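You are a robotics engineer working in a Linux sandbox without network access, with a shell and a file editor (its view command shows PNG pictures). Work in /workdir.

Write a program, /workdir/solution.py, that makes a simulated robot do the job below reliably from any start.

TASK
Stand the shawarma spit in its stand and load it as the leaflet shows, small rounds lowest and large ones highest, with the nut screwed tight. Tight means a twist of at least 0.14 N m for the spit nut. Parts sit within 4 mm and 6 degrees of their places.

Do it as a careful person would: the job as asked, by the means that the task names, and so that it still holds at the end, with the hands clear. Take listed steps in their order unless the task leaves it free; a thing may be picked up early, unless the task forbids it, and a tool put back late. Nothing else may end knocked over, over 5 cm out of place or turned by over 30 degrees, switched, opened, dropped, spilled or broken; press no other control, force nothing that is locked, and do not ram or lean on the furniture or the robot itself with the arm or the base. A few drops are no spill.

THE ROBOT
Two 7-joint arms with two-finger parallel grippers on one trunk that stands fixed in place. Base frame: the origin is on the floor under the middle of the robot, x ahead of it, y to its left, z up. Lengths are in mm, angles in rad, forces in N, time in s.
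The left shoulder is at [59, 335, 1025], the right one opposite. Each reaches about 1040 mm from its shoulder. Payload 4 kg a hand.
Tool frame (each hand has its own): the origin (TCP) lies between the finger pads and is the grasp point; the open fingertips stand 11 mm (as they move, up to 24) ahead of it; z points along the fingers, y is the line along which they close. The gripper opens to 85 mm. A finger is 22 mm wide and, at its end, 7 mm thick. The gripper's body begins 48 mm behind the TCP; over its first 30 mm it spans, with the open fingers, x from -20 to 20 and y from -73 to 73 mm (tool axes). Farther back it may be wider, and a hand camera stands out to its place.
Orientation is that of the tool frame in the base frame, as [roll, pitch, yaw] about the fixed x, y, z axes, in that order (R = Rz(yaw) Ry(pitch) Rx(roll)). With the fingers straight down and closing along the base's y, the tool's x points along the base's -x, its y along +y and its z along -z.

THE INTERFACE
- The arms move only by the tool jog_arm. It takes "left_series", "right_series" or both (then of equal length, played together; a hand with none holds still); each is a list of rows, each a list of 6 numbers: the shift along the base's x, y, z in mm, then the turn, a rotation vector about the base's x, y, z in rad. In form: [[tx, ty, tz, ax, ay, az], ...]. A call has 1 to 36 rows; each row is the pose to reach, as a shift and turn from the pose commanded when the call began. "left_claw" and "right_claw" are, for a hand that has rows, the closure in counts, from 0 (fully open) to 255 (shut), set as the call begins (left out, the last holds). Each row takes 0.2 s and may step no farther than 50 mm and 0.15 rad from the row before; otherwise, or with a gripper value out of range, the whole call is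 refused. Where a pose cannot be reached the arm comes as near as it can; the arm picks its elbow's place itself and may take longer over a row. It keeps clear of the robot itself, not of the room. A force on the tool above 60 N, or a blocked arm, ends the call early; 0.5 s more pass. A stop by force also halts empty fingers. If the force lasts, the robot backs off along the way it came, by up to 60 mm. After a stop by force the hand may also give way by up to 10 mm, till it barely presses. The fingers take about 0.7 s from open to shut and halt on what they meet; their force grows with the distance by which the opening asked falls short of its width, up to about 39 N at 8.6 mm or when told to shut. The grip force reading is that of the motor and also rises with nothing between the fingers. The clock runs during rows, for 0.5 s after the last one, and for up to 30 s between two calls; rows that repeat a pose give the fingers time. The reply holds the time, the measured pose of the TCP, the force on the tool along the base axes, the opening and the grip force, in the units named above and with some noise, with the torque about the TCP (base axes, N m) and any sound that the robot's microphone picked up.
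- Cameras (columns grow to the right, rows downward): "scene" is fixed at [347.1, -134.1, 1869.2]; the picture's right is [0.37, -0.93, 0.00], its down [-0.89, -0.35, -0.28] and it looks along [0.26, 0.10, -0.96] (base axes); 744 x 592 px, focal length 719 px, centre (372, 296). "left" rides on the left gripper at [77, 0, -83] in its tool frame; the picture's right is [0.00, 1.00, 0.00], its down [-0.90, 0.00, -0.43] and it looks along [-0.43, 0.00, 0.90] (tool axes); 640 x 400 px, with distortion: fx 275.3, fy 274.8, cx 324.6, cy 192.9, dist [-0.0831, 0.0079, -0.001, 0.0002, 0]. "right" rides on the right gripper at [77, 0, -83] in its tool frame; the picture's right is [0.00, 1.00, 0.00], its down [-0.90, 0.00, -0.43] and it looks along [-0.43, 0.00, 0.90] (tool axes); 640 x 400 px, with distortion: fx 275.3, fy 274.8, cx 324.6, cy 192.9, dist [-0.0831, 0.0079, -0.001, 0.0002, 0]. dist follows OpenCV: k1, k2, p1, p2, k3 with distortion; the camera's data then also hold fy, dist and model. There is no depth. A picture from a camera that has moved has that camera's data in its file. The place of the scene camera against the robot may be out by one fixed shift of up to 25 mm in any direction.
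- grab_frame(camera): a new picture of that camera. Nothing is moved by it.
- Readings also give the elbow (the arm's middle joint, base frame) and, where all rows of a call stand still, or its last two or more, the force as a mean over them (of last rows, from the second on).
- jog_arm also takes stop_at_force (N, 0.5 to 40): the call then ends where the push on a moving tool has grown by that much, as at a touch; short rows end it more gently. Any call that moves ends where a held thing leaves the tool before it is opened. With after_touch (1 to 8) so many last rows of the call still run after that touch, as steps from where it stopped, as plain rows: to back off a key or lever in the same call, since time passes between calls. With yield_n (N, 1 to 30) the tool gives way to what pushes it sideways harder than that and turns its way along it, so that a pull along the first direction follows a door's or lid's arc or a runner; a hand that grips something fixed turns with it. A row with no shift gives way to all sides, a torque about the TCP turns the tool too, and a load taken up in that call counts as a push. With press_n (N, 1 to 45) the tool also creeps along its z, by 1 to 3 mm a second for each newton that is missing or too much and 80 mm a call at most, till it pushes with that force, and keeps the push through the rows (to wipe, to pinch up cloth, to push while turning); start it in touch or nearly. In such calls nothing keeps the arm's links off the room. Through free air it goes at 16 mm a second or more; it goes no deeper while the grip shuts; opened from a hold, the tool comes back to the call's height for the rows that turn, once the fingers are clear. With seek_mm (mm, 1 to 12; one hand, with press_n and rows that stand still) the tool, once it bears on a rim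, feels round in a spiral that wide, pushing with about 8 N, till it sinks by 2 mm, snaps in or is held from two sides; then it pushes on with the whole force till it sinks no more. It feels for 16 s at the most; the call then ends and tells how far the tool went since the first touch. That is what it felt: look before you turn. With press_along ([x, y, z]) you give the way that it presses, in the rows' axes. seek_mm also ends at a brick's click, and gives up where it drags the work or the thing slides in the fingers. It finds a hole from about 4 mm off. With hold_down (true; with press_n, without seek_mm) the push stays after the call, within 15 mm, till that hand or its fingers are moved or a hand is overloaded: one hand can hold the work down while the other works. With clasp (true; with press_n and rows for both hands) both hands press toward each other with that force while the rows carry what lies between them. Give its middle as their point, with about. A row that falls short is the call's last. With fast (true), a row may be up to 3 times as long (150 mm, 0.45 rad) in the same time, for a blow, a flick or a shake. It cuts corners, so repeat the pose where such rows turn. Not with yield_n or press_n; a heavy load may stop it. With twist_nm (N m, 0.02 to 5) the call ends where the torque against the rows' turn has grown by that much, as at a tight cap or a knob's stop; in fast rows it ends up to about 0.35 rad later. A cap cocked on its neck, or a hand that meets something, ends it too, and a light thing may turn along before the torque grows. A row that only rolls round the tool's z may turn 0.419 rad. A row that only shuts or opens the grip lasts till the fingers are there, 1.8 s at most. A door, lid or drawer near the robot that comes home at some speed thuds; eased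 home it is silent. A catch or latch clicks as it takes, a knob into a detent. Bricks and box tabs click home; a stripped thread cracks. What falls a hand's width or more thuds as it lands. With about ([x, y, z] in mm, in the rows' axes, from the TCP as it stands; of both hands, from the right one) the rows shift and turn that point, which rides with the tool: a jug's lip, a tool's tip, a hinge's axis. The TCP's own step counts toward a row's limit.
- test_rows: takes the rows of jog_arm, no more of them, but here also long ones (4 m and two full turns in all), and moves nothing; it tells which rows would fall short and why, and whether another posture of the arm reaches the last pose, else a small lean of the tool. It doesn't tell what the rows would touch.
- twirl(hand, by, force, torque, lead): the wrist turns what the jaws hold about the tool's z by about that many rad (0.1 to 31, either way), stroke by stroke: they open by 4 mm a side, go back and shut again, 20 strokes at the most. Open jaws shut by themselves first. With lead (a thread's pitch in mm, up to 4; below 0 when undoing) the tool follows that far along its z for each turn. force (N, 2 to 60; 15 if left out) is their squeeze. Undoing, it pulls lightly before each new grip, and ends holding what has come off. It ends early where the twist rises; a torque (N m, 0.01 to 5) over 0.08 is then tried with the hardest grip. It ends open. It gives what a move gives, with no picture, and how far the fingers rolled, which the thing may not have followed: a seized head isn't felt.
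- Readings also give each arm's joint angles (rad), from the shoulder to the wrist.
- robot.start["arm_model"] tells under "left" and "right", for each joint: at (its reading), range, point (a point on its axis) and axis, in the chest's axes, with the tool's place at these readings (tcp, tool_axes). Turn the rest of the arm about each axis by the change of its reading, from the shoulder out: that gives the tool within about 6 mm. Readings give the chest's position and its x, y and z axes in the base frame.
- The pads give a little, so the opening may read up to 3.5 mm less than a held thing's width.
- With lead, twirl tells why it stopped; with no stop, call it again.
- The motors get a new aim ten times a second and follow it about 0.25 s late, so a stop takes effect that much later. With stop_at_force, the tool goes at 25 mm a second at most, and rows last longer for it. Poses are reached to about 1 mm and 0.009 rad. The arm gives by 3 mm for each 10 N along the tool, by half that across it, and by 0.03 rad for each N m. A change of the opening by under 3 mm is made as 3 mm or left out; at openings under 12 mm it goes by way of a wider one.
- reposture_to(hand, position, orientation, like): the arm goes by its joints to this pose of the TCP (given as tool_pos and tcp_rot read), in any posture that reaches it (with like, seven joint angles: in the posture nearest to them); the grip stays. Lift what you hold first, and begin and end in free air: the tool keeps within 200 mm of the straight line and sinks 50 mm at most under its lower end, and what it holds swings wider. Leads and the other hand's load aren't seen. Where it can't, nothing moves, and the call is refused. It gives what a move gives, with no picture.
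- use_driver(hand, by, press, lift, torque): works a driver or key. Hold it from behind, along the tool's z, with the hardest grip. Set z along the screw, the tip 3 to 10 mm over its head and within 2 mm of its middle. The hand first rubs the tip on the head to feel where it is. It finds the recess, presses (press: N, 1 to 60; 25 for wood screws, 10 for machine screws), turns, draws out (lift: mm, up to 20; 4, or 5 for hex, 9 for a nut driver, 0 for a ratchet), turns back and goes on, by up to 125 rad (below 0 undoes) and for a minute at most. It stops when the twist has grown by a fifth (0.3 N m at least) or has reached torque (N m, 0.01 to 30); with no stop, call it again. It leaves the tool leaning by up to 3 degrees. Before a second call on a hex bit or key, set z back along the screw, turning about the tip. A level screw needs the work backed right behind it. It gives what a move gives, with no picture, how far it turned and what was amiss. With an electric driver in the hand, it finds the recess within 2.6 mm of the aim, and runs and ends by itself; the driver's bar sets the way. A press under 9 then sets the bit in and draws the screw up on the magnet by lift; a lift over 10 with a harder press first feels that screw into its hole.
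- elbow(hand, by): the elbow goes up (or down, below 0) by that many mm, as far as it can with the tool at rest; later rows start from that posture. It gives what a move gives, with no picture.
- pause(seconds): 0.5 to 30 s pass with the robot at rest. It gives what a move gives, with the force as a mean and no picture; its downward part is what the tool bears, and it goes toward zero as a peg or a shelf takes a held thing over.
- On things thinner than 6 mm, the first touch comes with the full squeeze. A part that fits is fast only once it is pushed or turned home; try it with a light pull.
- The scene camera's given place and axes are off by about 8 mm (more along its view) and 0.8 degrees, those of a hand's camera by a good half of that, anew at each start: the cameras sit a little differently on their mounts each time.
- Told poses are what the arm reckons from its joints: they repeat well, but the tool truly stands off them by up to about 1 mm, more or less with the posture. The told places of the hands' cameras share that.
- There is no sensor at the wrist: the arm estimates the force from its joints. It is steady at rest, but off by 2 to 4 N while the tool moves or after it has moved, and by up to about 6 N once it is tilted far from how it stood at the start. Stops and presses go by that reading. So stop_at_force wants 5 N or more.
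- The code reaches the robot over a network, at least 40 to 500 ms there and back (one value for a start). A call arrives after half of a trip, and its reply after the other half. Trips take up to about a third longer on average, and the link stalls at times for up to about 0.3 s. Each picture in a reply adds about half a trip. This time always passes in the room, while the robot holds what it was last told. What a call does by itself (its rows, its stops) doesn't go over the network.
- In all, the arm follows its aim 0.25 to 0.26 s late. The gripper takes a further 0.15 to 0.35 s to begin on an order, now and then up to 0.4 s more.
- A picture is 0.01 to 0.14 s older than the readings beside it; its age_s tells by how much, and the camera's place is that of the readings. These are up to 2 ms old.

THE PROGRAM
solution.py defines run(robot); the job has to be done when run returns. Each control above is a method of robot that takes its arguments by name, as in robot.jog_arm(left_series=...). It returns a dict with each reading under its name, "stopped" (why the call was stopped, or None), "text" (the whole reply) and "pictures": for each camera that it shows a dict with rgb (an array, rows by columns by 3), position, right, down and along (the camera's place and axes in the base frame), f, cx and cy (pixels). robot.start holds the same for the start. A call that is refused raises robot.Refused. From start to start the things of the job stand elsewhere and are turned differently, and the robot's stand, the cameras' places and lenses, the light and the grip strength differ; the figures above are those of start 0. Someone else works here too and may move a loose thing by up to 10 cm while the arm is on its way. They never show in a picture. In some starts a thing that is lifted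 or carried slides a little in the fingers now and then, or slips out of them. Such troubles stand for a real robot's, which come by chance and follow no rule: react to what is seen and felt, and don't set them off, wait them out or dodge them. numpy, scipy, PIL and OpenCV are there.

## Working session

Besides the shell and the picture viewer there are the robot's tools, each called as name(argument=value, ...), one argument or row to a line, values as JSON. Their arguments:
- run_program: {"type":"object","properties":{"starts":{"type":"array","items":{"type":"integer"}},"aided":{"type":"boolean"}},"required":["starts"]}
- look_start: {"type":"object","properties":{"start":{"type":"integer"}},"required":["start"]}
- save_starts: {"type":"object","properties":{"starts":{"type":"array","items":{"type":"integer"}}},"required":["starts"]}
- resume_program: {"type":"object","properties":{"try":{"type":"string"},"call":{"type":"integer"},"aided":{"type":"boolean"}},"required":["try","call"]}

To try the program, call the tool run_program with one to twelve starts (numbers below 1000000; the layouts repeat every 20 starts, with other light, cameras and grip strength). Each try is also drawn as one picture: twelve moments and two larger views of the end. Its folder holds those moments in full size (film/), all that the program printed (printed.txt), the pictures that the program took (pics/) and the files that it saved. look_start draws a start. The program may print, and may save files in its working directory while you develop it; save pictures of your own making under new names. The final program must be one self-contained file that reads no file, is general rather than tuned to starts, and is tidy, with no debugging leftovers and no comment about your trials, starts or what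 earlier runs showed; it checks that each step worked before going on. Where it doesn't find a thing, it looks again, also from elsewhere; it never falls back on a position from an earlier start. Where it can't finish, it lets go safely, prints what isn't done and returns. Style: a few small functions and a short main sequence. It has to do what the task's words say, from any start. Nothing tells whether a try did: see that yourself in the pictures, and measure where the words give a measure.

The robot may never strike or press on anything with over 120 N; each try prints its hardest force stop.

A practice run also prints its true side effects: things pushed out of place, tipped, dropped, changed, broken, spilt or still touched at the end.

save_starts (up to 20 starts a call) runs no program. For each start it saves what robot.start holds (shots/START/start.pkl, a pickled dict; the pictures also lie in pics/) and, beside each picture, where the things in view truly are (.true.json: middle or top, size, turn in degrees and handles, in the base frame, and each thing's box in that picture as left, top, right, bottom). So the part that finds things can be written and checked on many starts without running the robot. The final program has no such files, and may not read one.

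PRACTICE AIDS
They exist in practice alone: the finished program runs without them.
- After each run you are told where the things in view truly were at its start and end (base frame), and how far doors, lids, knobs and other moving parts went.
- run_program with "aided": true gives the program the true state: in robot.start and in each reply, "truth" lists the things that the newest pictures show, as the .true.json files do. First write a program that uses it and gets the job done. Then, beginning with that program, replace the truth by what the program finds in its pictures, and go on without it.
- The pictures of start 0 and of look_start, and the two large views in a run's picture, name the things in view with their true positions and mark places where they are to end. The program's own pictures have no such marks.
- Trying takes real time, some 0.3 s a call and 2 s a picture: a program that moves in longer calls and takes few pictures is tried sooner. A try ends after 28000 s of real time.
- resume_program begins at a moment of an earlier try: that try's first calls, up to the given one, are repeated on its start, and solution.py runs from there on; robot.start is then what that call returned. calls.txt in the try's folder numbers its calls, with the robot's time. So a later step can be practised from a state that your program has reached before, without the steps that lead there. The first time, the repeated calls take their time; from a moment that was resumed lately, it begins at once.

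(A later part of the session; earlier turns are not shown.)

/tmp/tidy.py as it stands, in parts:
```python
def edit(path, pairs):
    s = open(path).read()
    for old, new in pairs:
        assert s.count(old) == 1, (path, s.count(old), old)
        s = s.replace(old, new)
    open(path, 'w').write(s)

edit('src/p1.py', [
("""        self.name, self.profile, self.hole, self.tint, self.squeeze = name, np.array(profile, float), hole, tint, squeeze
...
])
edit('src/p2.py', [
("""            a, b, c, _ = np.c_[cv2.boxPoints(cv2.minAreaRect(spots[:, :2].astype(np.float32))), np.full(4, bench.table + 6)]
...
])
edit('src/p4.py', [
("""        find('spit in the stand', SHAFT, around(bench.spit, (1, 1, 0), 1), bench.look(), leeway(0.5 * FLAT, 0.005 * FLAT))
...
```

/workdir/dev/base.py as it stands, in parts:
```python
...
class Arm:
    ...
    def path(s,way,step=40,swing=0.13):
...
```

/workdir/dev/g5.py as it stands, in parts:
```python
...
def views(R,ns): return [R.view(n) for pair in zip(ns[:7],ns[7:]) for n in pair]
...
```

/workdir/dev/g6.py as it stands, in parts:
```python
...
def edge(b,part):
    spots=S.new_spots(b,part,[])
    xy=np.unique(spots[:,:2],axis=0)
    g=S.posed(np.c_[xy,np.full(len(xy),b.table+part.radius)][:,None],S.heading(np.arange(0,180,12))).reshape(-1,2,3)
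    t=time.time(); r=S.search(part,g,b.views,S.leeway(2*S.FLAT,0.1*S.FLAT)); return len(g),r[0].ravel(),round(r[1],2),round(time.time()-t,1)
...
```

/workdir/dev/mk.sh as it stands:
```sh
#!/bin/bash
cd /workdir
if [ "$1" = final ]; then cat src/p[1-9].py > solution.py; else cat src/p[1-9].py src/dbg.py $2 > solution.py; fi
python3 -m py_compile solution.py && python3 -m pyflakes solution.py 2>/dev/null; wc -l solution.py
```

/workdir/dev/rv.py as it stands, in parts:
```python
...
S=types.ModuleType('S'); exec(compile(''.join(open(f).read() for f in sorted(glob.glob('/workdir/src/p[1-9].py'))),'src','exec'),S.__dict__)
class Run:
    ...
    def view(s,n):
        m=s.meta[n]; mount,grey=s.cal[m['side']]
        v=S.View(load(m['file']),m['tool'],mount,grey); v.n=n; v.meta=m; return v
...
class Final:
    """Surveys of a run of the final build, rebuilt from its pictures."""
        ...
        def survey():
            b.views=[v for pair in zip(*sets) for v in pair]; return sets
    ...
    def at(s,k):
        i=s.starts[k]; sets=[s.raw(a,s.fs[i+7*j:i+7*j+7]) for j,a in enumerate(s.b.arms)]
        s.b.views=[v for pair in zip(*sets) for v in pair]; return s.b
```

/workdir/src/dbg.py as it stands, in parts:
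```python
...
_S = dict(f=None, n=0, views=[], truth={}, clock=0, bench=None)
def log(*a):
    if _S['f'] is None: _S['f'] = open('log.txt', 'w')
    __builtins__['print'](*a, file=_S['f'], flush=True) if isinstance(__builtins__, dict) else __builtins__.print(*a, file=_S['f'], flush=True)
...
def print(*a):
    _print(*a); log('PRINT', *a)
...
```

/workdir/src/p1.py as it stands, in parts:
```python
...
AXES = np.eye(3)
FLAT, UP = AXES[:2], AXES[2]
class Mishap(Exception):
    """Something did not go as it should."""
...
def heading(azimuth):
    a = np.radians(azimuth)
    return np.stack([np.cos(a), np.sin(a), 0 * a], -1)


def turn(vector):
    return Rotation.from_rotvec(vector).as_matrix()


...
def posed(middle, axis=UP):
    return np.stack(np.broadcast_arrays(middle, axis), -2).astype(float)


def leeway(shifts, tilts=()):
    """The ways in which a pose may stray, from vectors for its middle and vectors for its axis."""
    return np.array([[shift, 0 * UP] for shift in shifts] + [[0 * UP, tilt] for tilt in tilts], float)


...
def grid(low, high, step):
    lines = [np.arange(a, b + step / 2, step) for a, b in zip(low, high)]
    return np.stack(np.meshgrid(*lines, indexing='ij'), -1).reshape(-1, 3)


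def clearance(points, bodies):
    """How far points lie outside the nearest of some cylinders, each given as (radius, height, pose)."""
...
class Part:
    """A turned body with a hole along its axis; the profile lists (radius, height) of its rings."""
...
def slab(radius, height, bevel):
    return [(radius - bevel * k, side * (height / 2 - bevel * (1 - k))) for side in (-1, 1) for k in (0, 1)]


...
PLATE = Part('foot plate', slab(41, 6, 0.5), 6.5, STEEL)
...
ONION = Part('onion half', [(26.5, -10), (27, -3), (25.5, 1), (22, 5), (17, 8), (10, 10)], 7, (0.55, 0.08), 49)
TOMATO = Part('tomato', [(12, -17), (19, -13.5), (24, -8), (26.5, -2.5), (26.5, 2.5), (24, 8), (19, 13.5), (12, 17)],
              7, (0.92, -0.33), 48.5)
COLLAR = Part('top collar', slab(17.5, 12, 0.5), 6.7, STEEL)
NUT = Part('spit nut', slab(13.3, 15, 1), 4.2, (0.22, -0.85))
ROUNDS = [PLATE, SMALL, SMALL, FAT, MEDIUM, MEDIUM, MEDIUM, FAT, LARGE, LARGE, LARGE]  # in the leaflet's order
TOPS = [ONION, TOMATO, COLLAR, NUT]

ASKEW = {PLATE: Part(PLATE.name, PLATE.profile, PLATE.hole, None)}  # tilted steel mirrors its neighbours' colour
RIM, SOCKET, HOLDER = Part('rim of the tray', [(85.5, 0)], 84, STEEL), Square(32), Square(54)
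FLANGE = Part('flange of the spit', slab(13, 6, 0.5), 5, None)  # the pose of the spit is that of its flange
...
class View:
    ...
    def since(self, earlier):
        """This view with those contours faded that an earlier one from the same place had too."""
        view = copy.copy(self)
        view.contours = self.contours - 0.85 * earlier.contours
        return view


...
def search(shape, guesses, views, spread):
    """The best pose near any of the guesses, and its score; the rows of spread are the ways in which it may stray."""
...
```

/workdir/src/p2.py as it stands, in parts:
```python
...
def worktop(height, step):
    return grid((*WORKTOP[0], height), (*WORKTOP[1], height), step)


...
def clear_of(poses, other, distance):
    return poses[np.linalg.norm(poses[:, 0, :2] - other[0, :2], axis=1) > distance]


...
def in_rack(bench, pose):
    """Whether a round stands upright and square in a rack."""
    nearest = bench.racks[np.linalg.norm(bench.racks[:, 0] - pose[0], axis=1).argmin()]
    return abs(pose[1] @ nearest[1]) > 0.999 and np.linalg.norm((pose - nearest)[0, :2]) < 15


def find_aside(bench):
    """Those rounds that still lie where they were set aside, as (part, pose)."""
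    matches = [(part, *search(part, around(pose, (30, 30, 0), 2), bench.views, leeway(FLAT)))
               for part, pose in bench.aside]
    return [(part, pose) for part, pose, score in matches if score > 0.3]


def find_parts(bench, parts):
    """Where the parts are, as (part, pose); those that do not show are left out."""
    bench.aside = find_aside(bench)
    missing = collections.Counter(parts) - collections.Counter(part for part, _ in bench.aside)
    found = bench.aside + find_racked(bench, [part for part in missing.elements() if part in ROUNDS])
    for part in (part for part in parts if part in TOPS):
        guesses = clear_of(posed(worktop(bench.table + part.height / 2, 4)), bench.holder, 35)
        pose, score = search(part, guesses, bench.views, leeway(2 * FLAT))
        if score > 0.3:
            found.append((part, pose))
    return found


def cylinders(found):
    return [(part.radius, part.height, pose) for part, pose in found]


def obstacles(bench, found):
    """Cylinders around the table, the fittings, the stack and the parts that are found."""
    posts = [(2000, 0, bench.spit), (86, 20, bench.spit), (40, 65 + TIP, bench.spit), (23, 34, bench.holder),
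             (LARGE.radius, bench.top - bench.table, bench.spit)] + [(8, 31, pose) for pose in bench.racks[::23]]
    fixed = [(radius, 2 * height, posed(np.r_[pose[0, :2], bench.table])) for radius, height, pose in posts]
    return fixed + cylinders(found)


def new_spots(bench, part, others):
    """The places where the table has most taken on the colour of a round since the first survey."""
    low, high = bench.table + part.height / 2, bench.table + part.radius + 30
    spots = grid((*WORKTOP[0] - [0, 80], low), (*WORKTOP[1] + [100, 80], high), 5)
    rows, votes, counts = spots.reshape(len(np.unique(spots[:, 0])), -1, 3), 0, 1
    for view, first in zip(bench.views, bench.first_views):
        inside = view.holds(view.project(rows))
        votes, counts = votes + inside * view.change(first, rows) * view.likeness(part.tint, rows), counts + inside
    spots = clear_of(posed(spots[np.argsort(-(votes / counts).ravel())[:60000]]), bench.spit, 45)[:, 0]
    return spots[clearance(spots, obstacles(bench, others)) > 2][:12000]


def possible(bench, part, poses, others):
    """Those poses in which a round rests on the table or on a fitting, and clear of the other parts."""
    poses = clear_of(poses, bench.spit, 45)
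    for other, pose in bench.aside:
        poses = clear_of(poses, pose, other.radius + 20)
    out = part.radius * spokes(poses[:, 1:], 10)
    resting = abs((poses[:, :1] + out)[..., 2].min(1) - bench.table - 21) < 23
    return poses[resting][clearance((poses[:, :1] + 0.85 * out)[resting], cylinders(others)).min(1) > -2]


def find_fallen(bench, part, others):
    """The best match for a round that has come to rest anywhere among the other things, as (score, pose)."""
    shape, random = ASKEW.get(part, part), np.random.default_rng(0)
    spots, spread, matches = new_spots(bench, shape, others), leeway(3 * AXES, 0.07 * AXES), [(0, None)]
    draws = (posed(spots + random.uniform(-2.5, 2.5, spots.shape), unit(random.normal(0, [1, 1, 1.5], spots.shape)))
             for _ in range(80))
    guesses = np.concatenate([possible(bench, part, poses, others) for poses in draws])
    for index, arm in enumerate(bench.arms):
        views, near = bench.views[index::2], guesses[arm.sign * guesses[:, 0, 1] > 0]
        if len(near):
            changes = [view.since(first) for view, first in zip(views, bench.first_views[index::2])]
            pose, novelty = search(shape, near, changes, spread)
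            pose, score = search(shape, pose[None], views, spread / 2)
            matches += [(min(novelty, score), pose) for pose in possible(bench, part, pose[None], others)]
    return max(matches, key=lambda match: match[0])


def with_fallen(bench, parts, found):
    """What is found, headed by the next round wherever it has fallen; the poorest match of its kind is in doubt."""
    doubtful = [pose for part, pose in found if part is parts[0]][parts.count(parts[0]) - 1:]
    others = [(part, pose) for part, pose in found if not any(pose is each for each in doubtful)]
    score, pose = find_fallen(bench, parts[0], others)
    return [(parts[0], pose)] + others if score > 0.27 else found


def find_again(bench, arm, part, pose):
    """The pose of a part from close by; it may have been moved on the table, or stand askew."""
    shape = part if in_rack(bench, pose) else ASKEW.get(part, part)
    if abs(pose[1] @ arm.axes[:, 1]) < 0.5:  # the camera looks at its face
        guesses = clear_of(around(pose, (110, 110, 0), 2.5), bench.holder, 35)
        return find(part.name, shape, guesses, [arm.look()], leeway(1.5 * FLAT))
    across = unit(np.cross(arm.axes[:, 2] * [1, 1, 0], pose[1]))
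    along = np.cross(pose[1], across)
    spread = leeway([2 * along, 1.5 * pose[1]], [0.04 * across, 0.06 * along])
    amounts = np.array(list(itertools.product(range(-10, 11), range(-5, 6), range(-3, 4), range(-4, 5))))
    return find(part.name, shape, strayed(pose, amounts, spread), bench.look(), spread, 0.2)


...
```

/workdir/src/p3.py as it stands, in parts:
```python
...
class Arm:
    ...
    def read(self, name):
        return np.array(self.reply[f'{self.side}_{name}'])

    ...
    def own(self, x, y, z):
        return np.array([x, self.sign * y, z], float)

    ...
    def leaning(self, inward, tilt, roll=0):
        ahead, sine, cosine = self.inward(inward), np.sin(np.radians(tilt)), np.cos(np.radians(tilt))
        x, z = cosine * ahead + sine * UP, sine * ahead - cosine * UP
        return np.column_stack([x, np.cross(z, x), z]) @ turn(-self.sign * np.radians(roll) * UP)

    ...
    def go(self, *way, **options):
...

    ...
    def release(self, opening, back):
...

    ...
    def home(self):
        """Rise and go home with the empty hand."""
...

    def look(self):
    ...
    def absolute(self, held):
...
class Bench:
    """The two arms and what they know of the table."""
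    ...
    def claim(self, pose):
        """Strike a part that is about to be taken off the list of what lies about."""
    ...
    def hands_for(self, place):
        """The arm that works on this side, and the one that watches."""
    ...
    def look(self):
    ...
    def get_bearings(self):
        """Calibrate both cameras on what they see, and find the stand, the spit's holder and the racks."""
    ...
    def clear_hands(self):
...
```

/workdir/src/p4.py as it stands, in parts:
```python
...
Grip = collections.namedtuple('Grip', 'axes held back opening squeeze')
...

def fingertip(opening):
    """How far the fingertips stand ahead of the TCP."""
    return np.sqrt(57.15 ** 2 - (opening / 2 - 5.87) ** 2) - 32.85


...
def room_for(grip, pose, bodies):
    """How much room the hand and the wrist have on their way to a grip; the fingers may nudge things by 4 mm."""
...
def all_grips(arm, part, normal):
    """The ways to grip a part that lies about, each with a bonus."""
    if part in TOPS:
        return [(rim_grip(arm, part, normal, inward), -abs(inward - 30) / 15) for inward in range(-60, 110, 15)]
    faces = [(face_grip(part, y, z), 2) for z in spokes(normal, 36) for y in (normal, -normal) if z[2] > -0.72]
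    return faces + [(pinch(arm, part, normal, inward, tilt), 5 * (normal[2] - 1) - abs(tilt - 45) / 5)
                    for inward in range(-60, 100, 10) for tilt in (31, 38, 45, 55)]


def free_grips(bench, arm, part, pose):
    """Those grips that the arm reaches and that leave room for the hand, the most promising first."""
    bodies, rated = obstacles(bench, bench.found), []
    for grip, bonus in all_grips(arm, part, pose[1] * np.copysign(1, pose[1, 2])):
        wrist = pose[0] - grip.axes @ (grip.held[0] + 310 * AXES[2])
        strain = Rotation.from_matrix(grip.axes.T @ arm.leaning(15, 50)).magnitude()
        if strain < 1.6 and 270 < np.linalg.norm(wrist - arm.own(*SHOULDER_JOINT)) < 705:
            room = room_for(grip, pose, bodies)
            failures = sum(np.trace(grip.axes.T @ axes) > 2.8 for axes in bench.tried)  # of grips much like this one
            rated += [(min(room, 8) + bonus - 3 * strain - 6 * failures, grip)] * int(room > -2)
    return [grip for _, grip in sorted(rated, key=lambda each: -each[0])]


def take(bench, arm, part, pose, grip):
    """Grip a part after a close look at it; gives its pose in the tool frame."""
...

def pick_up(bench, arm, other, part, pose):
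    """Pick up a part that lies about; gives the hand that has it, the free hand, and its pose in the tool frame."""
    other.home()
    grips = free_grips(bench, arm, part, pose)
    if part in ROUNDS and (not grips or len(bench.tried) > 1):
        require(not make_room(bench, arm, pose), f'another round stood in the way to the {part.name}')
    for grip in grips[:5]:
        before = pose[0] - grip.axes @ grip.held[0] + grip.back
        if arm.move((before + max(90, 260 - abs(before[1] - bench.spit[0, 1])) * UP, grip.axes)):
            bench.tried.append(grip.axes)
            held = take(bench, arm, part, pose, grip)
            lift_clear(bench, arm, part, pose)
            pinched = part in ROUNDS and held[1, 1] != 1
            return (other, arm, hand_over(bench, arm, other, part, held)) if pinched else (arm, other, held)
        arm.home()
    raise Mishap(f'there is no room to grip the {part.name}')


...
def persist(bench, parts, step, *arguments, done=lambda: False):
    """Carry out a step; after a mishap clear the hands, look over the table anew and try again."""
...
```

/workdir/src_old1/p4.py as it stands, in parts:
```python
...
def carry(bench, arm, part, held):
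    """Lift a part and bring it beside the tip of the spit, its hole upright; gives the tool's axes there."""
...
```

View /workdir/v/a.png

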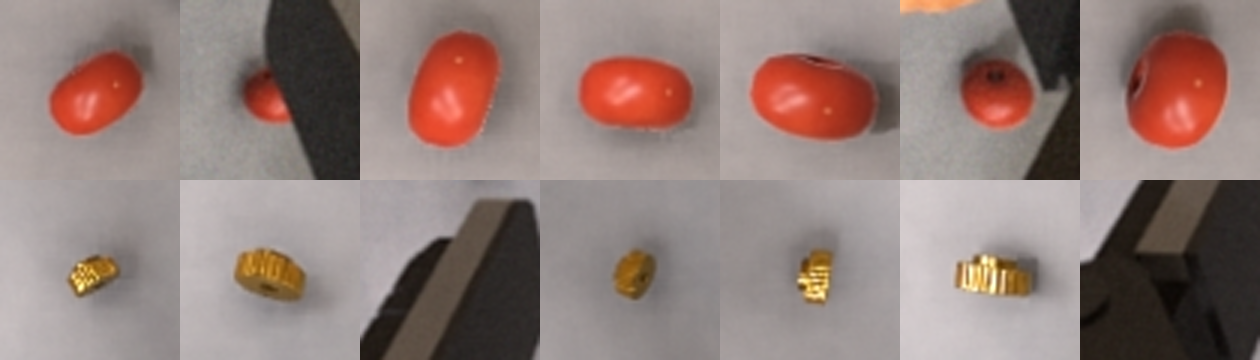

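```bash
cd /workdir && cat > /tmp/e1.py <<'EOF'
exec(open('/tmp/tidy.py').read().split("edit('src/p1.py'")[0])
edit('src/p1.py', [
("""ASKEW = {PLATE: Part(PLATE.name, PLATE.profile, PLATE.hole, None)}  # tilted steel mirrors its neighbours' colour
""", """ASKEW = {PLATE: Part(PLATE.name, PLATE.profile, PLATE.hole, None),  # tilted steel mirrors its neighbours' colour
         NUT: Part(NUT.name, slab(13.3, 9, 0.5), NUT.hole, NUT.tint)}  # from the side, its knurled head stands out
"""),
])
edit('src/p2.py', [
("""        pose, score = search(part, guesses, bench.views, leeway(2 * FLAT))
        if score > 0.3:
""", """        matches = [search(part, guesses, bench.views, leeway(2 * FLAT))]
        if part is parts[0]:
            matches.append(find_on_edge(bench, part))
        pose, score = max(matches, key=lambda match: match[1])
        if score > 0.3:
"""),
('''def find_fallen(bench''', '''def find_new(shape, guesses, views, first_views, spread):
    """The best pose of a thing that was not there in the first views, and its score."""
    pose, novelty = search(shape, guesses, [view.since(first) for view, first in zip(views, first_views)], spread)
    pose, score = search(shape, pose[None], views, spread / 2)
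    return pose, min(novelty, score)


def find_on_edge(bench, part):
    """The best match for a small part that has come to stand on its edge, as (pose, score)."""
    spots = np.unique(new_spots(bench, part, []) * [1, 1, 0], axis=0) + (bench.table + part.radius + 1) * UP
    guesses = posed(spots[:, None], heading(np.arange(0, 180, 12))).reshape(-1, 2, 3)
    return find_new(ASKEW.get(part, part), guesses, bench.views, bench.first_views, leeway(2 * FLAT, 0.1 * FLAT))


def find_fallen(bench'''),
('''"""The best match for a round that has come to rest anywhere among the other things, as (score, pose)."""''',
 '''"""The best match for a part that has come to rest anywhere among the other things, as (pose, score)."""'''),
("leeway(3 * AXES, 0.07 * AXES), [(0, None)]", "leeway(3 * AXES, 0.07 * AXES), [(None, 0)]"),
("""        views, near = bench.views[index::2], guesses[arm.sign * guesses[:, 0, 1] > 0]
        if len(near):
            changes = [view.since(first) for view, first in zip(views, bench.first_views[index::2])]
            pose, novelty = search(shape, near, changes, spread)
            pose, score = search(shape, pose[None], views, spread / 2)
            matches += [(min(novelty, score), pose) for pose in possible(bench, part, pose[None], others)]
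    return max(matches, key=lambda match: match[0])
""", """        near = guesses[arm.sign * guesses[:, 0, 1] > 0]
        if len(near):
            pose, score = find_new(shape, near, bench.views[index::2], bench.first_views[index::2], spread)
            matches += [(pose, score) for pose in possible(bench, part, pose[None], others)]
    return max(matches, key=lambda match: match[1])
"""),
("    score, pose = find_fallen(", "    pose, score = find_fallen("),
("headed by the next round wherever", "headed by the next part wherever"),
("the colour of a round since", "the colour of a part since"),
("Those poses in which a round rests", "Those poses in which a part rests"),
("""    shape = part if in_rack(bench, pose) else ASKEW.get(part, part)
""", """    shape = part if in_rack(bench, pose) or (part in TOPS and pose[1, 2] > 0.9) else ASKEW.get(part, part)
"""),
])
edit('src/p4.py', [
('''def fingertip(''', '''def edge_grip(arm, part, normal, tilt):
    """A grip on the rim of a small part that stands on its edge; the hand heads along the normal."""
    axes = arm.leaning(-arm.sign * np.degrees(np.arctan2(normal[1], normal[0])), tilt)
    return Grip(axes, posed([-4, 0, 13], normal @ axes), 60 * UP, 2 * part.radius + 16, part.squeeze)


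def on_edge(part, normal):
    return part in TOPS and abs(normal[2]) < 0.5


def fingertip('''),
('''    if part in TOPS:
        return [(rim_grip''', '''    if on_edge(part, normal):
        return [(edge_grip(arm, part, side * normal, tilt), 0) for side in (1, -1) for tilt in (10, 20, 60, 70)]
    if part in TOPS:
        return [(rim_grip'''),
("if strain < 1.6 and", "if strain < 1.7 and"),
('''def pick_up(bench''', '''def lay_flat(bench, arm, part, held):
    """Tip a part that stood on its edge well over, and let it go just above the table."""
    middle = np.r_[arm.absolute(held)[0, :2], bench.table + np.hypot(part.radius, part.height / 2) + 2]
    steep = arm.axes[2, 2] < -0.75
    axes = arm.axes @ turn(np.radians(55 if steep else -55) * AXES[1])
    arm.carry(part.name, (middle + 25 * UP - axes @ held[0], axes), (middle - axes @ held[0], axes), step=8)
    arm.release(2 * part.radius + 24, 60 * UP)


def pick_up(bench'''),
("""            pinched = part in ROUNDS""", """            if on_edge(part, pose[1]):
                lay_flat(bench, arm, part, held)
                raise Mishap(f'the {part.name} stood on its edge')
            pinched = part in ROUNDS"""),
])
EOF
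python3 /tmp/e1.py && cat > dev/g7.py <<'EOF'
import sys,re,time,glob; sys.path.insert(0,'dev')
from rv import *
np.set_printoptions(precision=2,suppress=True,linewidth=200)
def show(b,part,true):
    g=S.clear_of(S.posed(S.worktop(b.table+part.height/2,4)),b.holder,35)
    f=S.search(part,g,b.views,S.leeway(2*S.FLAT)); e=S.find_on_edge(b,part)
    print(part.name,true,'flat',f[0][0],round(f[1],2),'edge',e[0].ravel(),round(e[1],2))
    if e[1]>f[1]:
        arm=b.hands_for(e[0][0])[0]; G=S.free_grips(b,arm,part,e[0]); print([(g.axes[:,2],S.room_for(g,e[0],S.obstacles(b,[])).round(1)) for g in G])
F=Final('040_start209'); b=F.at(1); b.loaded=S.ROUNDS+S.TOPS[:1]
show(b,S.TOMATO,'edge 553 -302 768'); show(b,S.COLLAR,'flat')
F=Final('039_start17'); b=F.at(len(F.starts)-2); b.loaded=S.ROUNDS+S.TOPS[:3]
show(b,S.NUT,'edge 630 404 754')
show(F.at(3),S.TOMATO,'flat'); show(F.at(4),S.COLLAR,'flat'); show(F.at(2),S.ONION,'flat')
F=Final('039_start14'); show(F.at(len(F.starts)-1),S.NUT,'flat upside down')
EOF
time python3 dev/g7.py
```

```text
tomato edge 553 -302 768 flat [ 553.09 -305.42  757.1 ] 0.28 edge [ 553.86 -303.49  767.6     0.7     0.71    0.  ] 0.58
[(array([ 0.61,  0.62, -0.5 ]), np.float64(23.6)), (array([ 0.66,  0.67, -0.34]), np.float64(16.4)), (array([ 0.24,  0.24, -0.94]), np.float64(25.7)), (array([ 0.12,  0.12, -0.98]), np.float64(26.7))]
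top collar flat flat [ 630.95 -354.43  746.1 ] 0.6 edge [ 577.42 -133.5   758.6    -0.98    0.22    0.  ] 0.03
spit nut edge 630 404 754 flat [626.39 404.68 747.8 ] 0.19 edge [627.4  403.73 754.6    0.91   0.42   0.  ] 0.26
[(array([ 0.79,  0.36, -0.5 ]), np.float64(7.7)), (array([ 0.16,  0.07, -0.98]), np.float64(8.1)), (array([ 0.31,  0.14, -0.94]), np.float64(7.3)), (array([ 0.85,  0.39, -0.34]), np.float64(3.2))]
tomato flat flat [ 549.3  -170.28  757.3 ] 0.67 edge [ 551.21 -165.56  767.8     0.22    0.97    0.  ] 0.53
top collar flat flat [ 514.9 -257.7  746.3] 0.58 edge [ 520.35 -269.91  758.8     0.89    0.46    0.  ] 0.11
onion half flat flat [501.06 -28.42 750.3 ] 0.85 edge [497.07 -26.99 768.3   -0.47   0.88   0.  ] 0.11
spit nut flat upside down flat [479.79 209.45 747.59] 0.45 edge [479.6  208.16 754.39   0.5    0.87   0.  ] 0.19
real	1m8.238s
user	1m9.583s
sys	0m1.946s
```

```bash
cd /workdir && cat > /tmp/e2.py <<'EOF'
exec(open('/tmp/tidy.py').read().split("edit('src/p1.py'")[0])
s=open('src/p2.py').read()
a=s.index("    for part in (part for part in parts if part in TOPS)"); b=s.index("def cylinders")
s=s[:a]+'''    tops = [(part, find_top(bench, part, part is parts[0])) for part in parts if part in TOPS]
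    return found + [(part, pose) for part, pose in tops if pose is not None]


'''+s[b:]
s=s.replace('''def find_parts(''','''def find_top(bench, part, may_have_fallen):
    """The pose of a small part on the table, or None."""
    guesses = clear_of(posed(worktop(bench.table + part.height / 2, 4)), bench.holder, 35)
    flat, score = search(part, guesses, bench.views, leeway(2 * FLAT))
    edgewise, edgewise_score = find_on_edge(bench, part) if may_have_fallen else (None, 0)
    if edgewise_score > max(score, 0.18):
        return edgewise
    return flat if score > 0.3 else None


def find_parts(''')
open('src/p2.py','w').write(s)
edit('src/p2.py', [
("""    shape = part if in_rack(bench, pose) or (part in TOPS and pose[1, 2] > 0.9) else ASKEW.get(part, part)
""", """    shape = part if in_rack(bench, pose) or (part in TOPS and not on_edge(part, pose[1])) else ASKEW.get(part, part)
"""),
("[arm.look()], leeway(1.5 * FLAT))", "[arm.look()], leeway(1.5 * FLAT), 0.2 if on_edge(part, pose[1]) else 0.3)"),
('''def find_aside(''', '''def on_edge(part, normal):
    """Whether a small part stands on its edge."""
    return part in TOPS and abs(normal[2]) < 0.5


def find_aside('''),
])
edit('src/p4.py', [('''def on_edge(part, normal):
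    return part in TOPS and abs(normal[2]) < 0.5


''','')])
EOF
python3 /tmp/e2.py && cat > dev/n15.py <<'EOF'

_free0 = free_grips
def _tr(part):
    key = part.name.split()[-1] if part.name.split()[0] in ('top', 'spit') else part.name.split()[0]
    T = [t for t in _S['truth'] if key in t['name']]
    return (T[0]['centre'], T[0]['tilt'], T[0]['yaw']) if T else None
def free_grips(bench, arm, part, pose):
    G = _free0(bench, arm, part, pose)
    log('PICK', part.name, pose[0].round(1), pose[1], 'true', _tr(part), len(G), G[0].axes[:, 2] if G else '')
    return G
def _stand(bench, part, rng):
    pose = dict(bench.found)[part]; bench.claim(pose)
    arm, other = bench.hands_for(pose[0]); arm.home()
    ax = arm.leaning(25, 70)
    held = take(bench, arm, part, pose, Grip(ax, posed(np.array([-4, 0, 13]) - (0 if part is TOMATO else 4) * UP @ ax, UP @ ax), 60 * UP, 2 * part.radius + 16, part.squeeze))
    spots = grid((470, 150, 755), (660, 450, 755), 10) * arm.own(1, 1, 1)
    spots = spots[clearance(spots, obstacles(bench, bench.found)[1:]) > 45]
    spot = spots[rng.integers(len(spots))]; spot[2] = bench.table + part.radius + 2.5
    h = rng.uniform(-70, 100)
    a1, a2 = arm.leaning(25, 20), arm.leaning(h, -20)
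    arm.carry(part.name, (arm.place + 80 * UP, arm.axes), (spot + 90 * UP - a1 @ held[0], a1), (spot + 70 * UP - a2 @ held[0], a2), step=25)
    arm.carry(part.name, (spot - a2 @ held[0], a2), step=8)
    arm.release(2 * part.radius + 20, 60 * UP)
    arm.go((arm.place + 60 * UP, arm.axes), (arm.place + 120 * UP, a1))
    log('STOOD', part.name, spot, round(h))
def _look_over(bench, parts):
    bench.clear_hands(); bench.survey(); bench.found = find_parts(bench, parts)
    if parts[0] not in dict(bench.found): bench.found = with_fallen(bench, parts, bench.found); log('GENERAL')
    p = dict(bench.found).get(parts[0])
    log('SEEN', parts[0].name, None if p is None else p.ravel(), 'true', _tr(parts[0]))
    return p
def _run0(robot):
    bench = Bench(robot)
    rng = np.random.default_rng(int(robot.start['pictures']['left']['rgb'].sum()))
    bench.get_bearings()
    bench.found = find_parts(bench, ROUNDS + TOPS)
    persist(bench, ROUNDS + TOPS, stand_spit)
    bench.racks_found = [e for e in bench.found if e[0] in ROUNDS]
    for part in (TOMATO, NUT, COLLAR, ONION, NUT, TOMATO):
        parts = [part] + [p for p in TOPS if p is not part]
        if part not in dict(bench.found) or on_edge(part, dict(bench.found)[part][1]): continue
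        try: _stand(bench, part, rng)
        except Mishap as m: print('stand:', m)
        bench.tried = []
        for _ in range(3):
            pose = _look_over(bench, parts)
            if pose is None or not on_edge(part, pose[1]): break
            bench.claim(pose); bench.found += bench.racks_found
            arm, other = bench.hands_for(pose[0]); arm.home()
            try: pick_up(bench, arm, other, part, pose)
            except Mishap as m: print(m)
    bench.clear_hands()
EOF
dev/mk.sh dev dev/n15.py
```

```text
1337 solution.py
```

run_program(
  starts=[9,4,16,1],
  aided=true,
)

```text
start 9: the program crashed; ended at 745 s after 336 calls; force stops 0; side effects: none; picture: runs/041_start9/film.png
truly, at the start (base frame, mm): shawarma spit middle [625.0, 170.0, 877.0], turned -90.0 degrees; foot plate middle [760.0, -194.0, 787.0], turned 90.0 degrees; small chicken round middle [760.0, 286.0, 789.0], turned 90.0 degrees; small chicken round middle [760.0, -286.0, 789.0], turned 90.0 degrees; fat round middle [760.0, 194.0, 794.0], turned 90.0 degrees; medium chicken round middle [760.0, 240.0, 799.0], turned 180.0 degrees; medium chicken round middle [760.0, -148.0, 799.0], turned 180.0 degrees; medium chicken round middle [760.0, -378.0, 799.0], turned 180.0 degrees; fat round middle [760.0, -332.0, 794.0], turned 90.0 degrees; large chicken round middle [760.0, 332.0, 809.0], turned 90.0 degrees; large chicken round middle [760.0, 148.0, 809.0], turned 90.0 degrees; large chicken round middle [760.0, -240.0, 809.0], turned 90.0 degrees; onion half middle [584.0, -99.0, 750.0], turned -64.0 degrees; cored tomato middle [639.0, -241.0, 757.0], turned -109.0 degrees; top collar middle [630.0, -352.0, 746.0], turned -121.0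 degrees; spit nut middle [556.0, 190.0, 747.0], turned -105.0 degrees
truly, at the end (base frame, mm): 
the tomato stood on its edge
stand: the left hand did not get where it was to go
the top collar stood on its edge
stand: the right hand did not get where it was to go
Traceback (most recent call last):
  File "solution.py", line 1284, in run
    try: _run0(_Spy(robot))
         ~~~~~^^^^^^^^^^^^^
  File "solution.py", line 1331, in _run0
    pose = _look_over(bench, parts)
  File "solution.py", line 1312, in _look_over
    bench.clear_hands(); bench.survey(); bench.found = find_parts(bench, parts)
                         ~~~~~~~~~~~~^^
  File "solution.py", line 774, in survey
    left, right = (arm.survey() for arm in self.arms)
    ^^^^^^^^^^^
  File "solution.py", line 774, in <genexpr>
    left, right = (arm.survey() for arm in self.arms)
                   ~~~~~~~~~~^^
  File "solution.py", line 731, in survey
    self.go(self.stance(*stance))
    ~~~~~~~^^^^^^^^^^^^^^^^^^^^^^
  File "solution.py", line 669, in go
    require(self.move(*way, **options), f'the {self.side} hand did not get where it was to go')
    ~~~~~~~^^^^^^^^^^^^^^^^^^^^^^^^^^^^^^^^^^^^^^^^^^^^^^^^^^^^^^^^^^^^^^^^^^^^^^^^^^^^^^^^^^^^
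  File "solution.py", line 26, in require
    raise Mishap(complaint)
<run_path>.Mishap: the right hand did not get where it was to go

start 4: the program ran to its end; ended at 1467 s after 661 calls; force stops 0; side effects: spit collar on the floor; picture: runs/041_start4/film.png
truly, at the start (base frame, mm): shawarma spit middle [625.0, 170.0, 877.0], turned -90.0 degrees; foot plate middle [760.0, -194.0, 787.0], turned 90.0 degrees; small chicken round middle [760.0, 286.0, 789.0], turned 90.0 degrees; small chicken round middle [760.0, -286.0, 789.0], turned 90.0 degrees; fat round middle [760.0, 194.0, 794.0], turned 90.0 degrees; medium chicken round middle [760.0, 240.0, 799.0], turned -180.0 degrees; medium chicken round middle [760.0, -148.0, 799.0], turned -180.0 degrees; medium chicken round middle [760.0, -378.0, 799.0], turned -180.0 degrees; fat round middle [760.0, -332.0, 794.0], turned 90.0 degrees; large chicken round middle [760.0, 332.0, 809.0], turned 90.0 degrees; large chicken round middle [760.0, 148.0, 809.0], turned 90.0 degrees; large chicken round middle [760.0, -240.0, 809.0], turned 90.0 degrees; onion half middle [543.0, -149.0, 750.0], turned -74.0 degrees; cored tomato middle [647.0, -270.0, 757.0], turned -98.0 degrees; top collar middle [640.0, -368.0, 746.0], turned -53.0 degrees; spit nut middle [637.0, 279.0, 747.0], turned -97.0 degrees
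truly, at the end (base frame, mm): shawarma spit middle [690.0, 0.0, 877.0], turned -90.0 degrees; foot plate middle [760.0, -194.0, 787.0], turned 90.0 degrees; small chicken round middle [760.0, 286.0, 789.0], turned 90.0 degrees; small chicken round middle [760.0, -286.0, 789.0], turned 90.0 degrees; fat round middle [760.0, 194.0, 794.0], turned 90.0 degrees; medium chicken round middle [760.0, 240.0, 799.0], turned -180.0 degrees; medium chicken round middle [760.0, -148.0, 799.0], turned -180.0 degrees; medium chicken round middle [760.0, -378.0, 799.0], turned -180.0 degrees; fat round middle [760.0, -332.0, 794.0], turned 90.0 degrees; large chicken round middle [760.0, 332.0, 809.0], turned 90.0 degrees; large chicken round middle [760.0, 148.0, 809.0], turned 90.0 degrees; large chicken round middle [760.0, -240.0, 809.0], turned 90.0 degrees; onion half middle [543.0, -149.0, 750.0], turned -74.0 degrees; cored tomato middle [507.0, -365.0, 757.0], turned -83.0 degrees; spit nut middle [574.0, 207.0, 747.0], turned -163.0 degrees
the tomato stood on its edge
the spit nut stood on its edge
the way of the top collar is blocked
the way of the top collar is blocked
the way of the top collar is blocked
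stand: the right hand did not get where it was to go
the spit nut stood on its edge
the tomato stood on its edge

start 16: the program ran to its end; ended at 775 s after 342 calls; force stops 0; side effects: none; picture: runs/041_start16/film.png
truly, at the start (base frame, mm): shawarma spit middle [625.0, 170.0, 877.0], turned -90.0 degrees; foot plate middle [760.0, -194.0, 787.0], turned 90.0 degrees; small chicken round middle [760.0, 286.0, 789.0], turned 90.0 degrees; small chicken round middle [760.0, -286.0, 789.0], turned 90.0 degrees; fat round middle [760.0, 194.0, 794.0], turned 90.0 degrees; medium chicken round middle [760.0, 240.0, 799.0], turned 180.0 degrees; medium chicken round middle [760.0, -148.0, 799.0], turned 180.0 degrees; medium chicken round middle [760.0, -378.0, 799.0], turned 180.0 degrees; fat round middle [760.0, -332.0, 794.0], turned 90.0 degrees; large chicken round middle [760.0, 332.0, 809.0], turned 90.0 degrees; large chicken round middle [760.0, 148.0, 809.0], turned 90.0 degrees; large chicken round middle [760.0, -240.0, 809.0], turned 90.0 degrees; onion half middle [639.0, -182.0, 750.0], turned -89.0 degrees; cored tomato middle [538.0, -260.0, 757.0], turned -60.0 degrees; top collar middle [570.0, -354.0, 746.0], turned -89.0 degrees; spit nut middle [544.0, 183.0, 747.0], turned -52.0 degrees
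truly, at the end (base frame, mm): shawarma spit middle [690.0, 0.0, 877.0], turned -90.0 degrees; foot plate middle [760.0, -194.0, 787.0], turned 90.0 degrees; small chicken round middle [760.0, 286.0, 789.0], turned 90.0 degrees; small chicken round middle [760.0, -286.0, 789.0], turned 90.0 degrees; fat round middle [760.0, 194.0, 794.0], turned 90.0 degrees; medium chicken round middle [760.0, 240.0, 799.0], turned 180.0 degrees; medium chicken round middle [760.0, -148.0, 799.0], turned 180.0 degrees; medium chicken round middle [760.0, -378.0, 799.0], turned 180.0 degrees; fat round middle [760.0, -332.0, 794.0], turned 90.0 degrees; large chicken round middle [760.0, 332.0, 809.0], turned 90.0 degrees; large chicken round middle [760.0, 148.0, 809.0], turned 90.0 degrees; large chicken round middle [760.0, -240.0, 809.0], turned 90.0 degrees; onion half middle [639.0, -182.0, 750.0], turned -89.0 degrees; cored tomato middle [538.0, -260.0, 757.0], turned -60.0 degrees; top collar middle [575.0, -395.0, 746.0], turned -31.0 degrees; spit nut middle [544.0, 183.0, 747.0], turned -52.0 degrees
stand: the right hand did not get where it was to go
stand: the left hand did not get where it was to go
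the top collar stood on its edge
stand: the way to the onion half is blocked
stand: the left hand did not get where it was to go
stand: the right hand did not get where it was to go

start 1: the program crashed; ended at 360 s after 159 calls; force stops 0; side effects: none; picture: runs/041_start1/film.png
truly, at the start (base frame, mm): shawarma spit middle [625.0, 170.0, 877.0], turned -90.0 degrees; foot plate middle [760.0, -194.0, 787.0], turned 90.0 degrees; small chicken round middle [760.0, 286.0, 789.0], turned 90.0 degrees; small chicken round middle [760.0, -286.0, 789.0], turned 90.0 degrees; fat round middle [760.0, 194.0, 794.0], turned 90.0 degrees; medium chicken round middle [760.0, 240.0, 799.0], turned 180.0 degrees; medium chicken round middle [760.0, -148.0, 799.0], turned 180.0 degrees; medium chicken round middle [760.0, -378.0, 799.0], turned 180.0 degrees; fat round middle [760.0, -332.0, 794.0], turned 90.0 degrees; large chicken round middle [760.0, 332.0, 809.0], turned 90.0 degrees; large chicken round middle [760.0, 148.0, 809.0], turned 90.0 degrees; large chicken round middle [760.0, -240.0, 809.0], turned 90.0 degrees; onion half middle [647.0, -208.0, 750.0], turned -85.0 degrees; cored tomato middle [535.0, -126.0, 757.0], turned -118.0 degrees; top collar middle [565.0, -214.0, 746.0], turned -125.0 degrees; spit nut middle [548.0, 192.0, 747.0], turned -108.0 degrees
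truly, at the end (base frame, mm): shawarma spit middle [690.0, 0.0, 877.0], turned -90.0 degrees; foot plate middle [760.0, -194.0, 787.0], turned 90.0 degrees; small chicken round middle [760.0, 286.0, 789.0], turned 90.0 degrees; small chicken round middle [760.0, -286.0, 789.0], turned 90.0 degrees; fat round middle [760.0, 194.0, 794.0], turned 90.0 degrees; medium chicken round middle [760.0, 240.0, 799.0], turned 180.0 degrees; medium chicken round middle [760.0, -148.0, 799.0], turned 180.0 degrees; medium chicken round middle [760.0, -378.0, 799.0], turned 180.0 degrees; fat round middle [760.0, -332.0, 794.0], turned 90.0 degrees; large chicken round middle [760.0, 332.0, 809.0], turned 90.0 degrees; large chicken round middle [760.0, 148.0, 809.0], turned 90.0 degrees; large chicken round middle [760.0, -240.0, 809.0], turned 90.0 degrees; onion half middle [647.0, -208.0, 750.0], turned -85.0 degrees; cored tomato middle [535.0, -126.0, 757.0], turned -118.0 degrees; top collar middle [574.0, -209.0, 746.0], turned -127.0 degrees; spit nut middle [548.0, 192.0, 747.0], turned -108.0 degrees
stand: the right hand did not get where it was to go
stand: the left hand did not get where it was to go
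stand: the top collar slipped out of the fingers
Traceback (most recent call last):
  File "solution.py", line 1284, in run
    try: _run0(_Spy(robot))
         ~~~~~^^^^^^^^^^^^^
  File "solution.py", line 1331, in _run0
    pose = _look_over(bench, parts)
  File "solution.py", line 1312, in _look_over
    bench.clear_hands(); bench.survey(); bench.found = find_parts(bench, parts)
                         ~~~~~~~~~~~~^^
  File "solution.py", line 774, in survey
    left, right = (arm.survey() for arm in self.arms)
    ^^^^^^^^^^^
  File "solution.py", line 774, in <genexpr>
    left, right = (arm.survey() for arm in self.arms)
                   ~~~~~~~~~~^^
  File "solution.py", line 731, in survey
    self.go(self.stance(*stance))
    ~~~~~~~^^^^^^^^^^^^^^^^^^^^^^
  File "solution.py", line 669, in go
    require(self.move(*way, **options), f'the {self.side} hand did not get where it was to go')
    ~~~~~~~^^^^^^^^^^^^^^^^^^^^^^^^^^^^^^^^^^^^^^^^^^^^^^^^^^^^^^^^^^^^^^^^^^^^^^^^^^^^^^^^^^^^
  File "solution.py", line 26, in require
    raise Mishap(complaint)
<run_path>.Mishap: the right hand did not get where it was to go
```

```bash
cd /workdir && cp dev/final_040.py solution.py && for s in 9 4 16 1; do echo == $s; grep -E '^(PRINT|STOOD|SEEN|PICK|GENERAL)' runs/041_start$s/log.txt | cut -c1-190; done
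```

```text
== 9
STOOD tomato [ 610. -260.  769.] 29
SEEN tomato [ 612.65 -266.18  767.5     0.88    0.47    0.  ] true ([613.0, -265.0, 768.0], 90, -61.0)
PICK tomato [ 612.7 -266.2  767.5] [0.88 0.47 0.  ] true ([613.0, -265.0, 768.0], 90, -61.0) 4 [ 0.76  0.41 -0.5 ]
PRINT the tomato stood on its edge
SEEN tomato [ 623.92 -258.98  757.      0.      0.      1.  ] true ([625.0, -258.0, 757.0], 180, -28.0)
PRINT stand: the left hand did not get where it was to go
SEEN spit nut [554.38 189.02 747.5    0.     0.     1.  ] true ([556.0, 190.0, 747.0], 0, -105.0)
STOOD top collar [ 540. -370.  760.] 74
SEEN top collar [ 526.51 -367.85  758.5     0.27    0.96    0.  ] true ([526.0, -366.0, 758.0], 90, 164.0)
PICK top collar [ 526.5 -367.8  758.5] [0.27 0.96 0.  ] true ([526.0, -366.0, 758.0], 90, 164.0) 4 [ 0.24  0.83 -0.5 ]
PRINT the top collar stood on its edge
SEEN top collar [ 525.08 -363.07  746.      0.      0.      1.  ] true ([526.0, -368.0, 758.0], 145, 81.0)
PRINT stand: the right hand did not get where it was to go
== 4
STOOD tomato [ 610.   -230.    768.73] 28
SEEN tomato [ 611.13 -232.26  767.23    0.88    0.47    0.  ] true ([611.0, -232.0, 767.0], 90, -62.0)
PICK tomato [ 611.1 -232.3  767.2] [0.88 0.47 0.  ] true ([611.0, -232.0, 767.0], 90, -62.0) 4 [ 0.76  0.41 -0.5 ]
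PRINT the tomato stood on its edge
SEEN tomato [ 622.38 -225.3   756.73    0.      0.      1.  ] true ([610.0, -232.0, 772.0], 145, -36.0)
STOOD spit nut [550.   390.   755.53] 47
SEEN spit nut [555.52 392.75 754.03  -0.65   0.76   0.  ] true ([637.0, 279.0, 747.0], 0, -97.0)
PICK spit nut [555.5 392.7 754. ] [-0.65  0.76  0.  ] true ([637.0, 279.0, 747.0], 0, -97.0) 4 [ 0.57 -0.66 -0.5 ]
PRINT the spit nut stood on its edge
SEEN spit nut [559.51 385.22 747.23   0.     0.     1.  ] true ([637.0, 279.0, 747.0], 0, -97.0)
STOOD top collar [ 480.   -240.    759.73] 16
SEEN top collar [ 479.39 -235.61  758.23    0.96    0.29    0.  ] true ([640.0, -368.0, 746.0], 0, -53.0)
PICK top collar [ 479.4 -235.6  758.2] [0.96 0.29 0.  ] true ([640.0, -368.0, 746.0], 0, -53.0) 2 [ 0.33  0.1  -0.94]
PRINT the way of the top collar is blocked
SEEN top collar [ 477.27 -228.47  758.23    0.96    0.28    0.  ] true ([640.0, -368.0, 746.0], 0, -53.0)
PICK top collar [ 477.3 -228.5  758.2] [0.96 0.28 0.  ] true ([640.0, -368.0, 746.0], 0, -53.0) 2 [ 0.33  0.09 -0.94]
PRINT the way of the top collar is blocked
SEEN top collar [ 477.23 -228.37  758.23    0.96    0.28    0.  ] true ([640.0, -368.0, 746.0], 0, -53.0)
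PICK top collar [ 477.2 -228.4  758.2] [0.96 0.28 0.  ] true ([640.0, -368.0, 746.0], 0, -53.0) 2 [ 0.33  0.1  -0.94]
PRINT the way of the top collar is blocked
PRINT stand: the right hand did not get where it was to go
SEEN onion half [ 543.18 -149.34  749.73    0.      0.      1.  ] true ([543.0, -149.0, 750.0], 0, -74.0)
STOOD spit nut [570.   220.   755.53] 81
SEEN spit nut [566.78 219.42 754.03  -0.15   0.99   0.  ] true ([637.0, 279.0, 747.0], 0, -97.0)
PICK spit nut [566.8 219.4 754. ] [-0.15  0.99  0.  ] true ([637.0, 279.0, 747.0], 0, -97.0) 4 [ 0.13 -0.86 -0.5 ]
PRINT the spit nut stood on its edge
SEEN spit nut [574.14 206.07 747.23   0.     0.     1.  ] true ([637.0, 279.0, 747.0], 0, -97.0)
STOOD tomato [ 490.   -380.    768.73] 31
SEEN tomato [ 489.95 -379.35  767.23    0.86    0.51    0.  ] true ([490.0, -379.0, 767.0], 90, -59.0)
PICK tomato [ 490.  -379.3  767.2] [0.86 0.51 0.  ] true ([490.0, -379.0, 767.0], 90, -59.0) 4 [ 0.74  0.44 -0.5 ]
PRINT the tomato stood on its edge
SEEN tomato [ 507.06 -366.    756.73    0.      0.      1.  ] true ([507.0, -365.0, 757.0], 0, -83.0)
== 16
PRINT stand: the right hand did not get where it was to go
SEEN tomato [ 537.93 -259.23  758.66    0.      0.      1.  ] true ([538.0, -260.0, 757.0], 0, -60.0)
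PRINT stand: the left hand did not get where it was to go
SEEN spit nut [544.37 181.89 749.16   0.     0.     1.  ] true ([544.0, 183.0, 747.0], 0, -52.0)
STOOD top collar [ 570.   -400.    761.66] 62
SEEN top collar [ 573.55 -403.27  760.16    0.46    0.89    0.  ] true ([574.0, -404.0, 758.0], 90, -28.0)
PICK top collar [ 573.6 -403.3  760.2] [0.46 0.89 0.  ] true ([574.0, -404.0, 758.0], 90, -28.0) 4 [ 0.4   0.77 -0.5 ]
PRINT the top collar stood on its edge
SEEN top collar [ 574.56 -395.05  747.66    0.      0.      1.  ] true ([575.0, -395.0, 746.0], 180, -31.0)
PRINT stand: the way to the onion half is blocked
SEEN onion half [ 638.94 -182.61  751.66    0.      0.      1.  ] true ([639.0, -182.0, 750.0], 0, -89.0)
PRINT stand: the left hand did not get where it was to go
SEEN spit nut [544.45 181.92 749.16   0.     0.     1.  ] true ([544.0, 183.0, 747.0], 0, -52.0)
PRINT stand: the right hand did not get where it was to go
SEEN tomato [ 537.68 -259.4   758.66    0.      0.      1.  ] true ([538.0, -260.0, 757.0], 0, -60.0)
== 1
PRINT stand: the right hand did not get where it was to go
SEEN tomato [ 534.96 -125.47  757.81    0.      0.      1.  ] true ([535.0, -126.0, 757.0], 0, -118.0)
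PRINT stand: the left hand did not get where it was to go
SEEN spit nut [548.58 191.16 748.31   0.     0.     1.  ] true ([548.0, 192.0, 747.0], 0, -108.0)
PRINT stand: the top collar slipped out of the fingers
```

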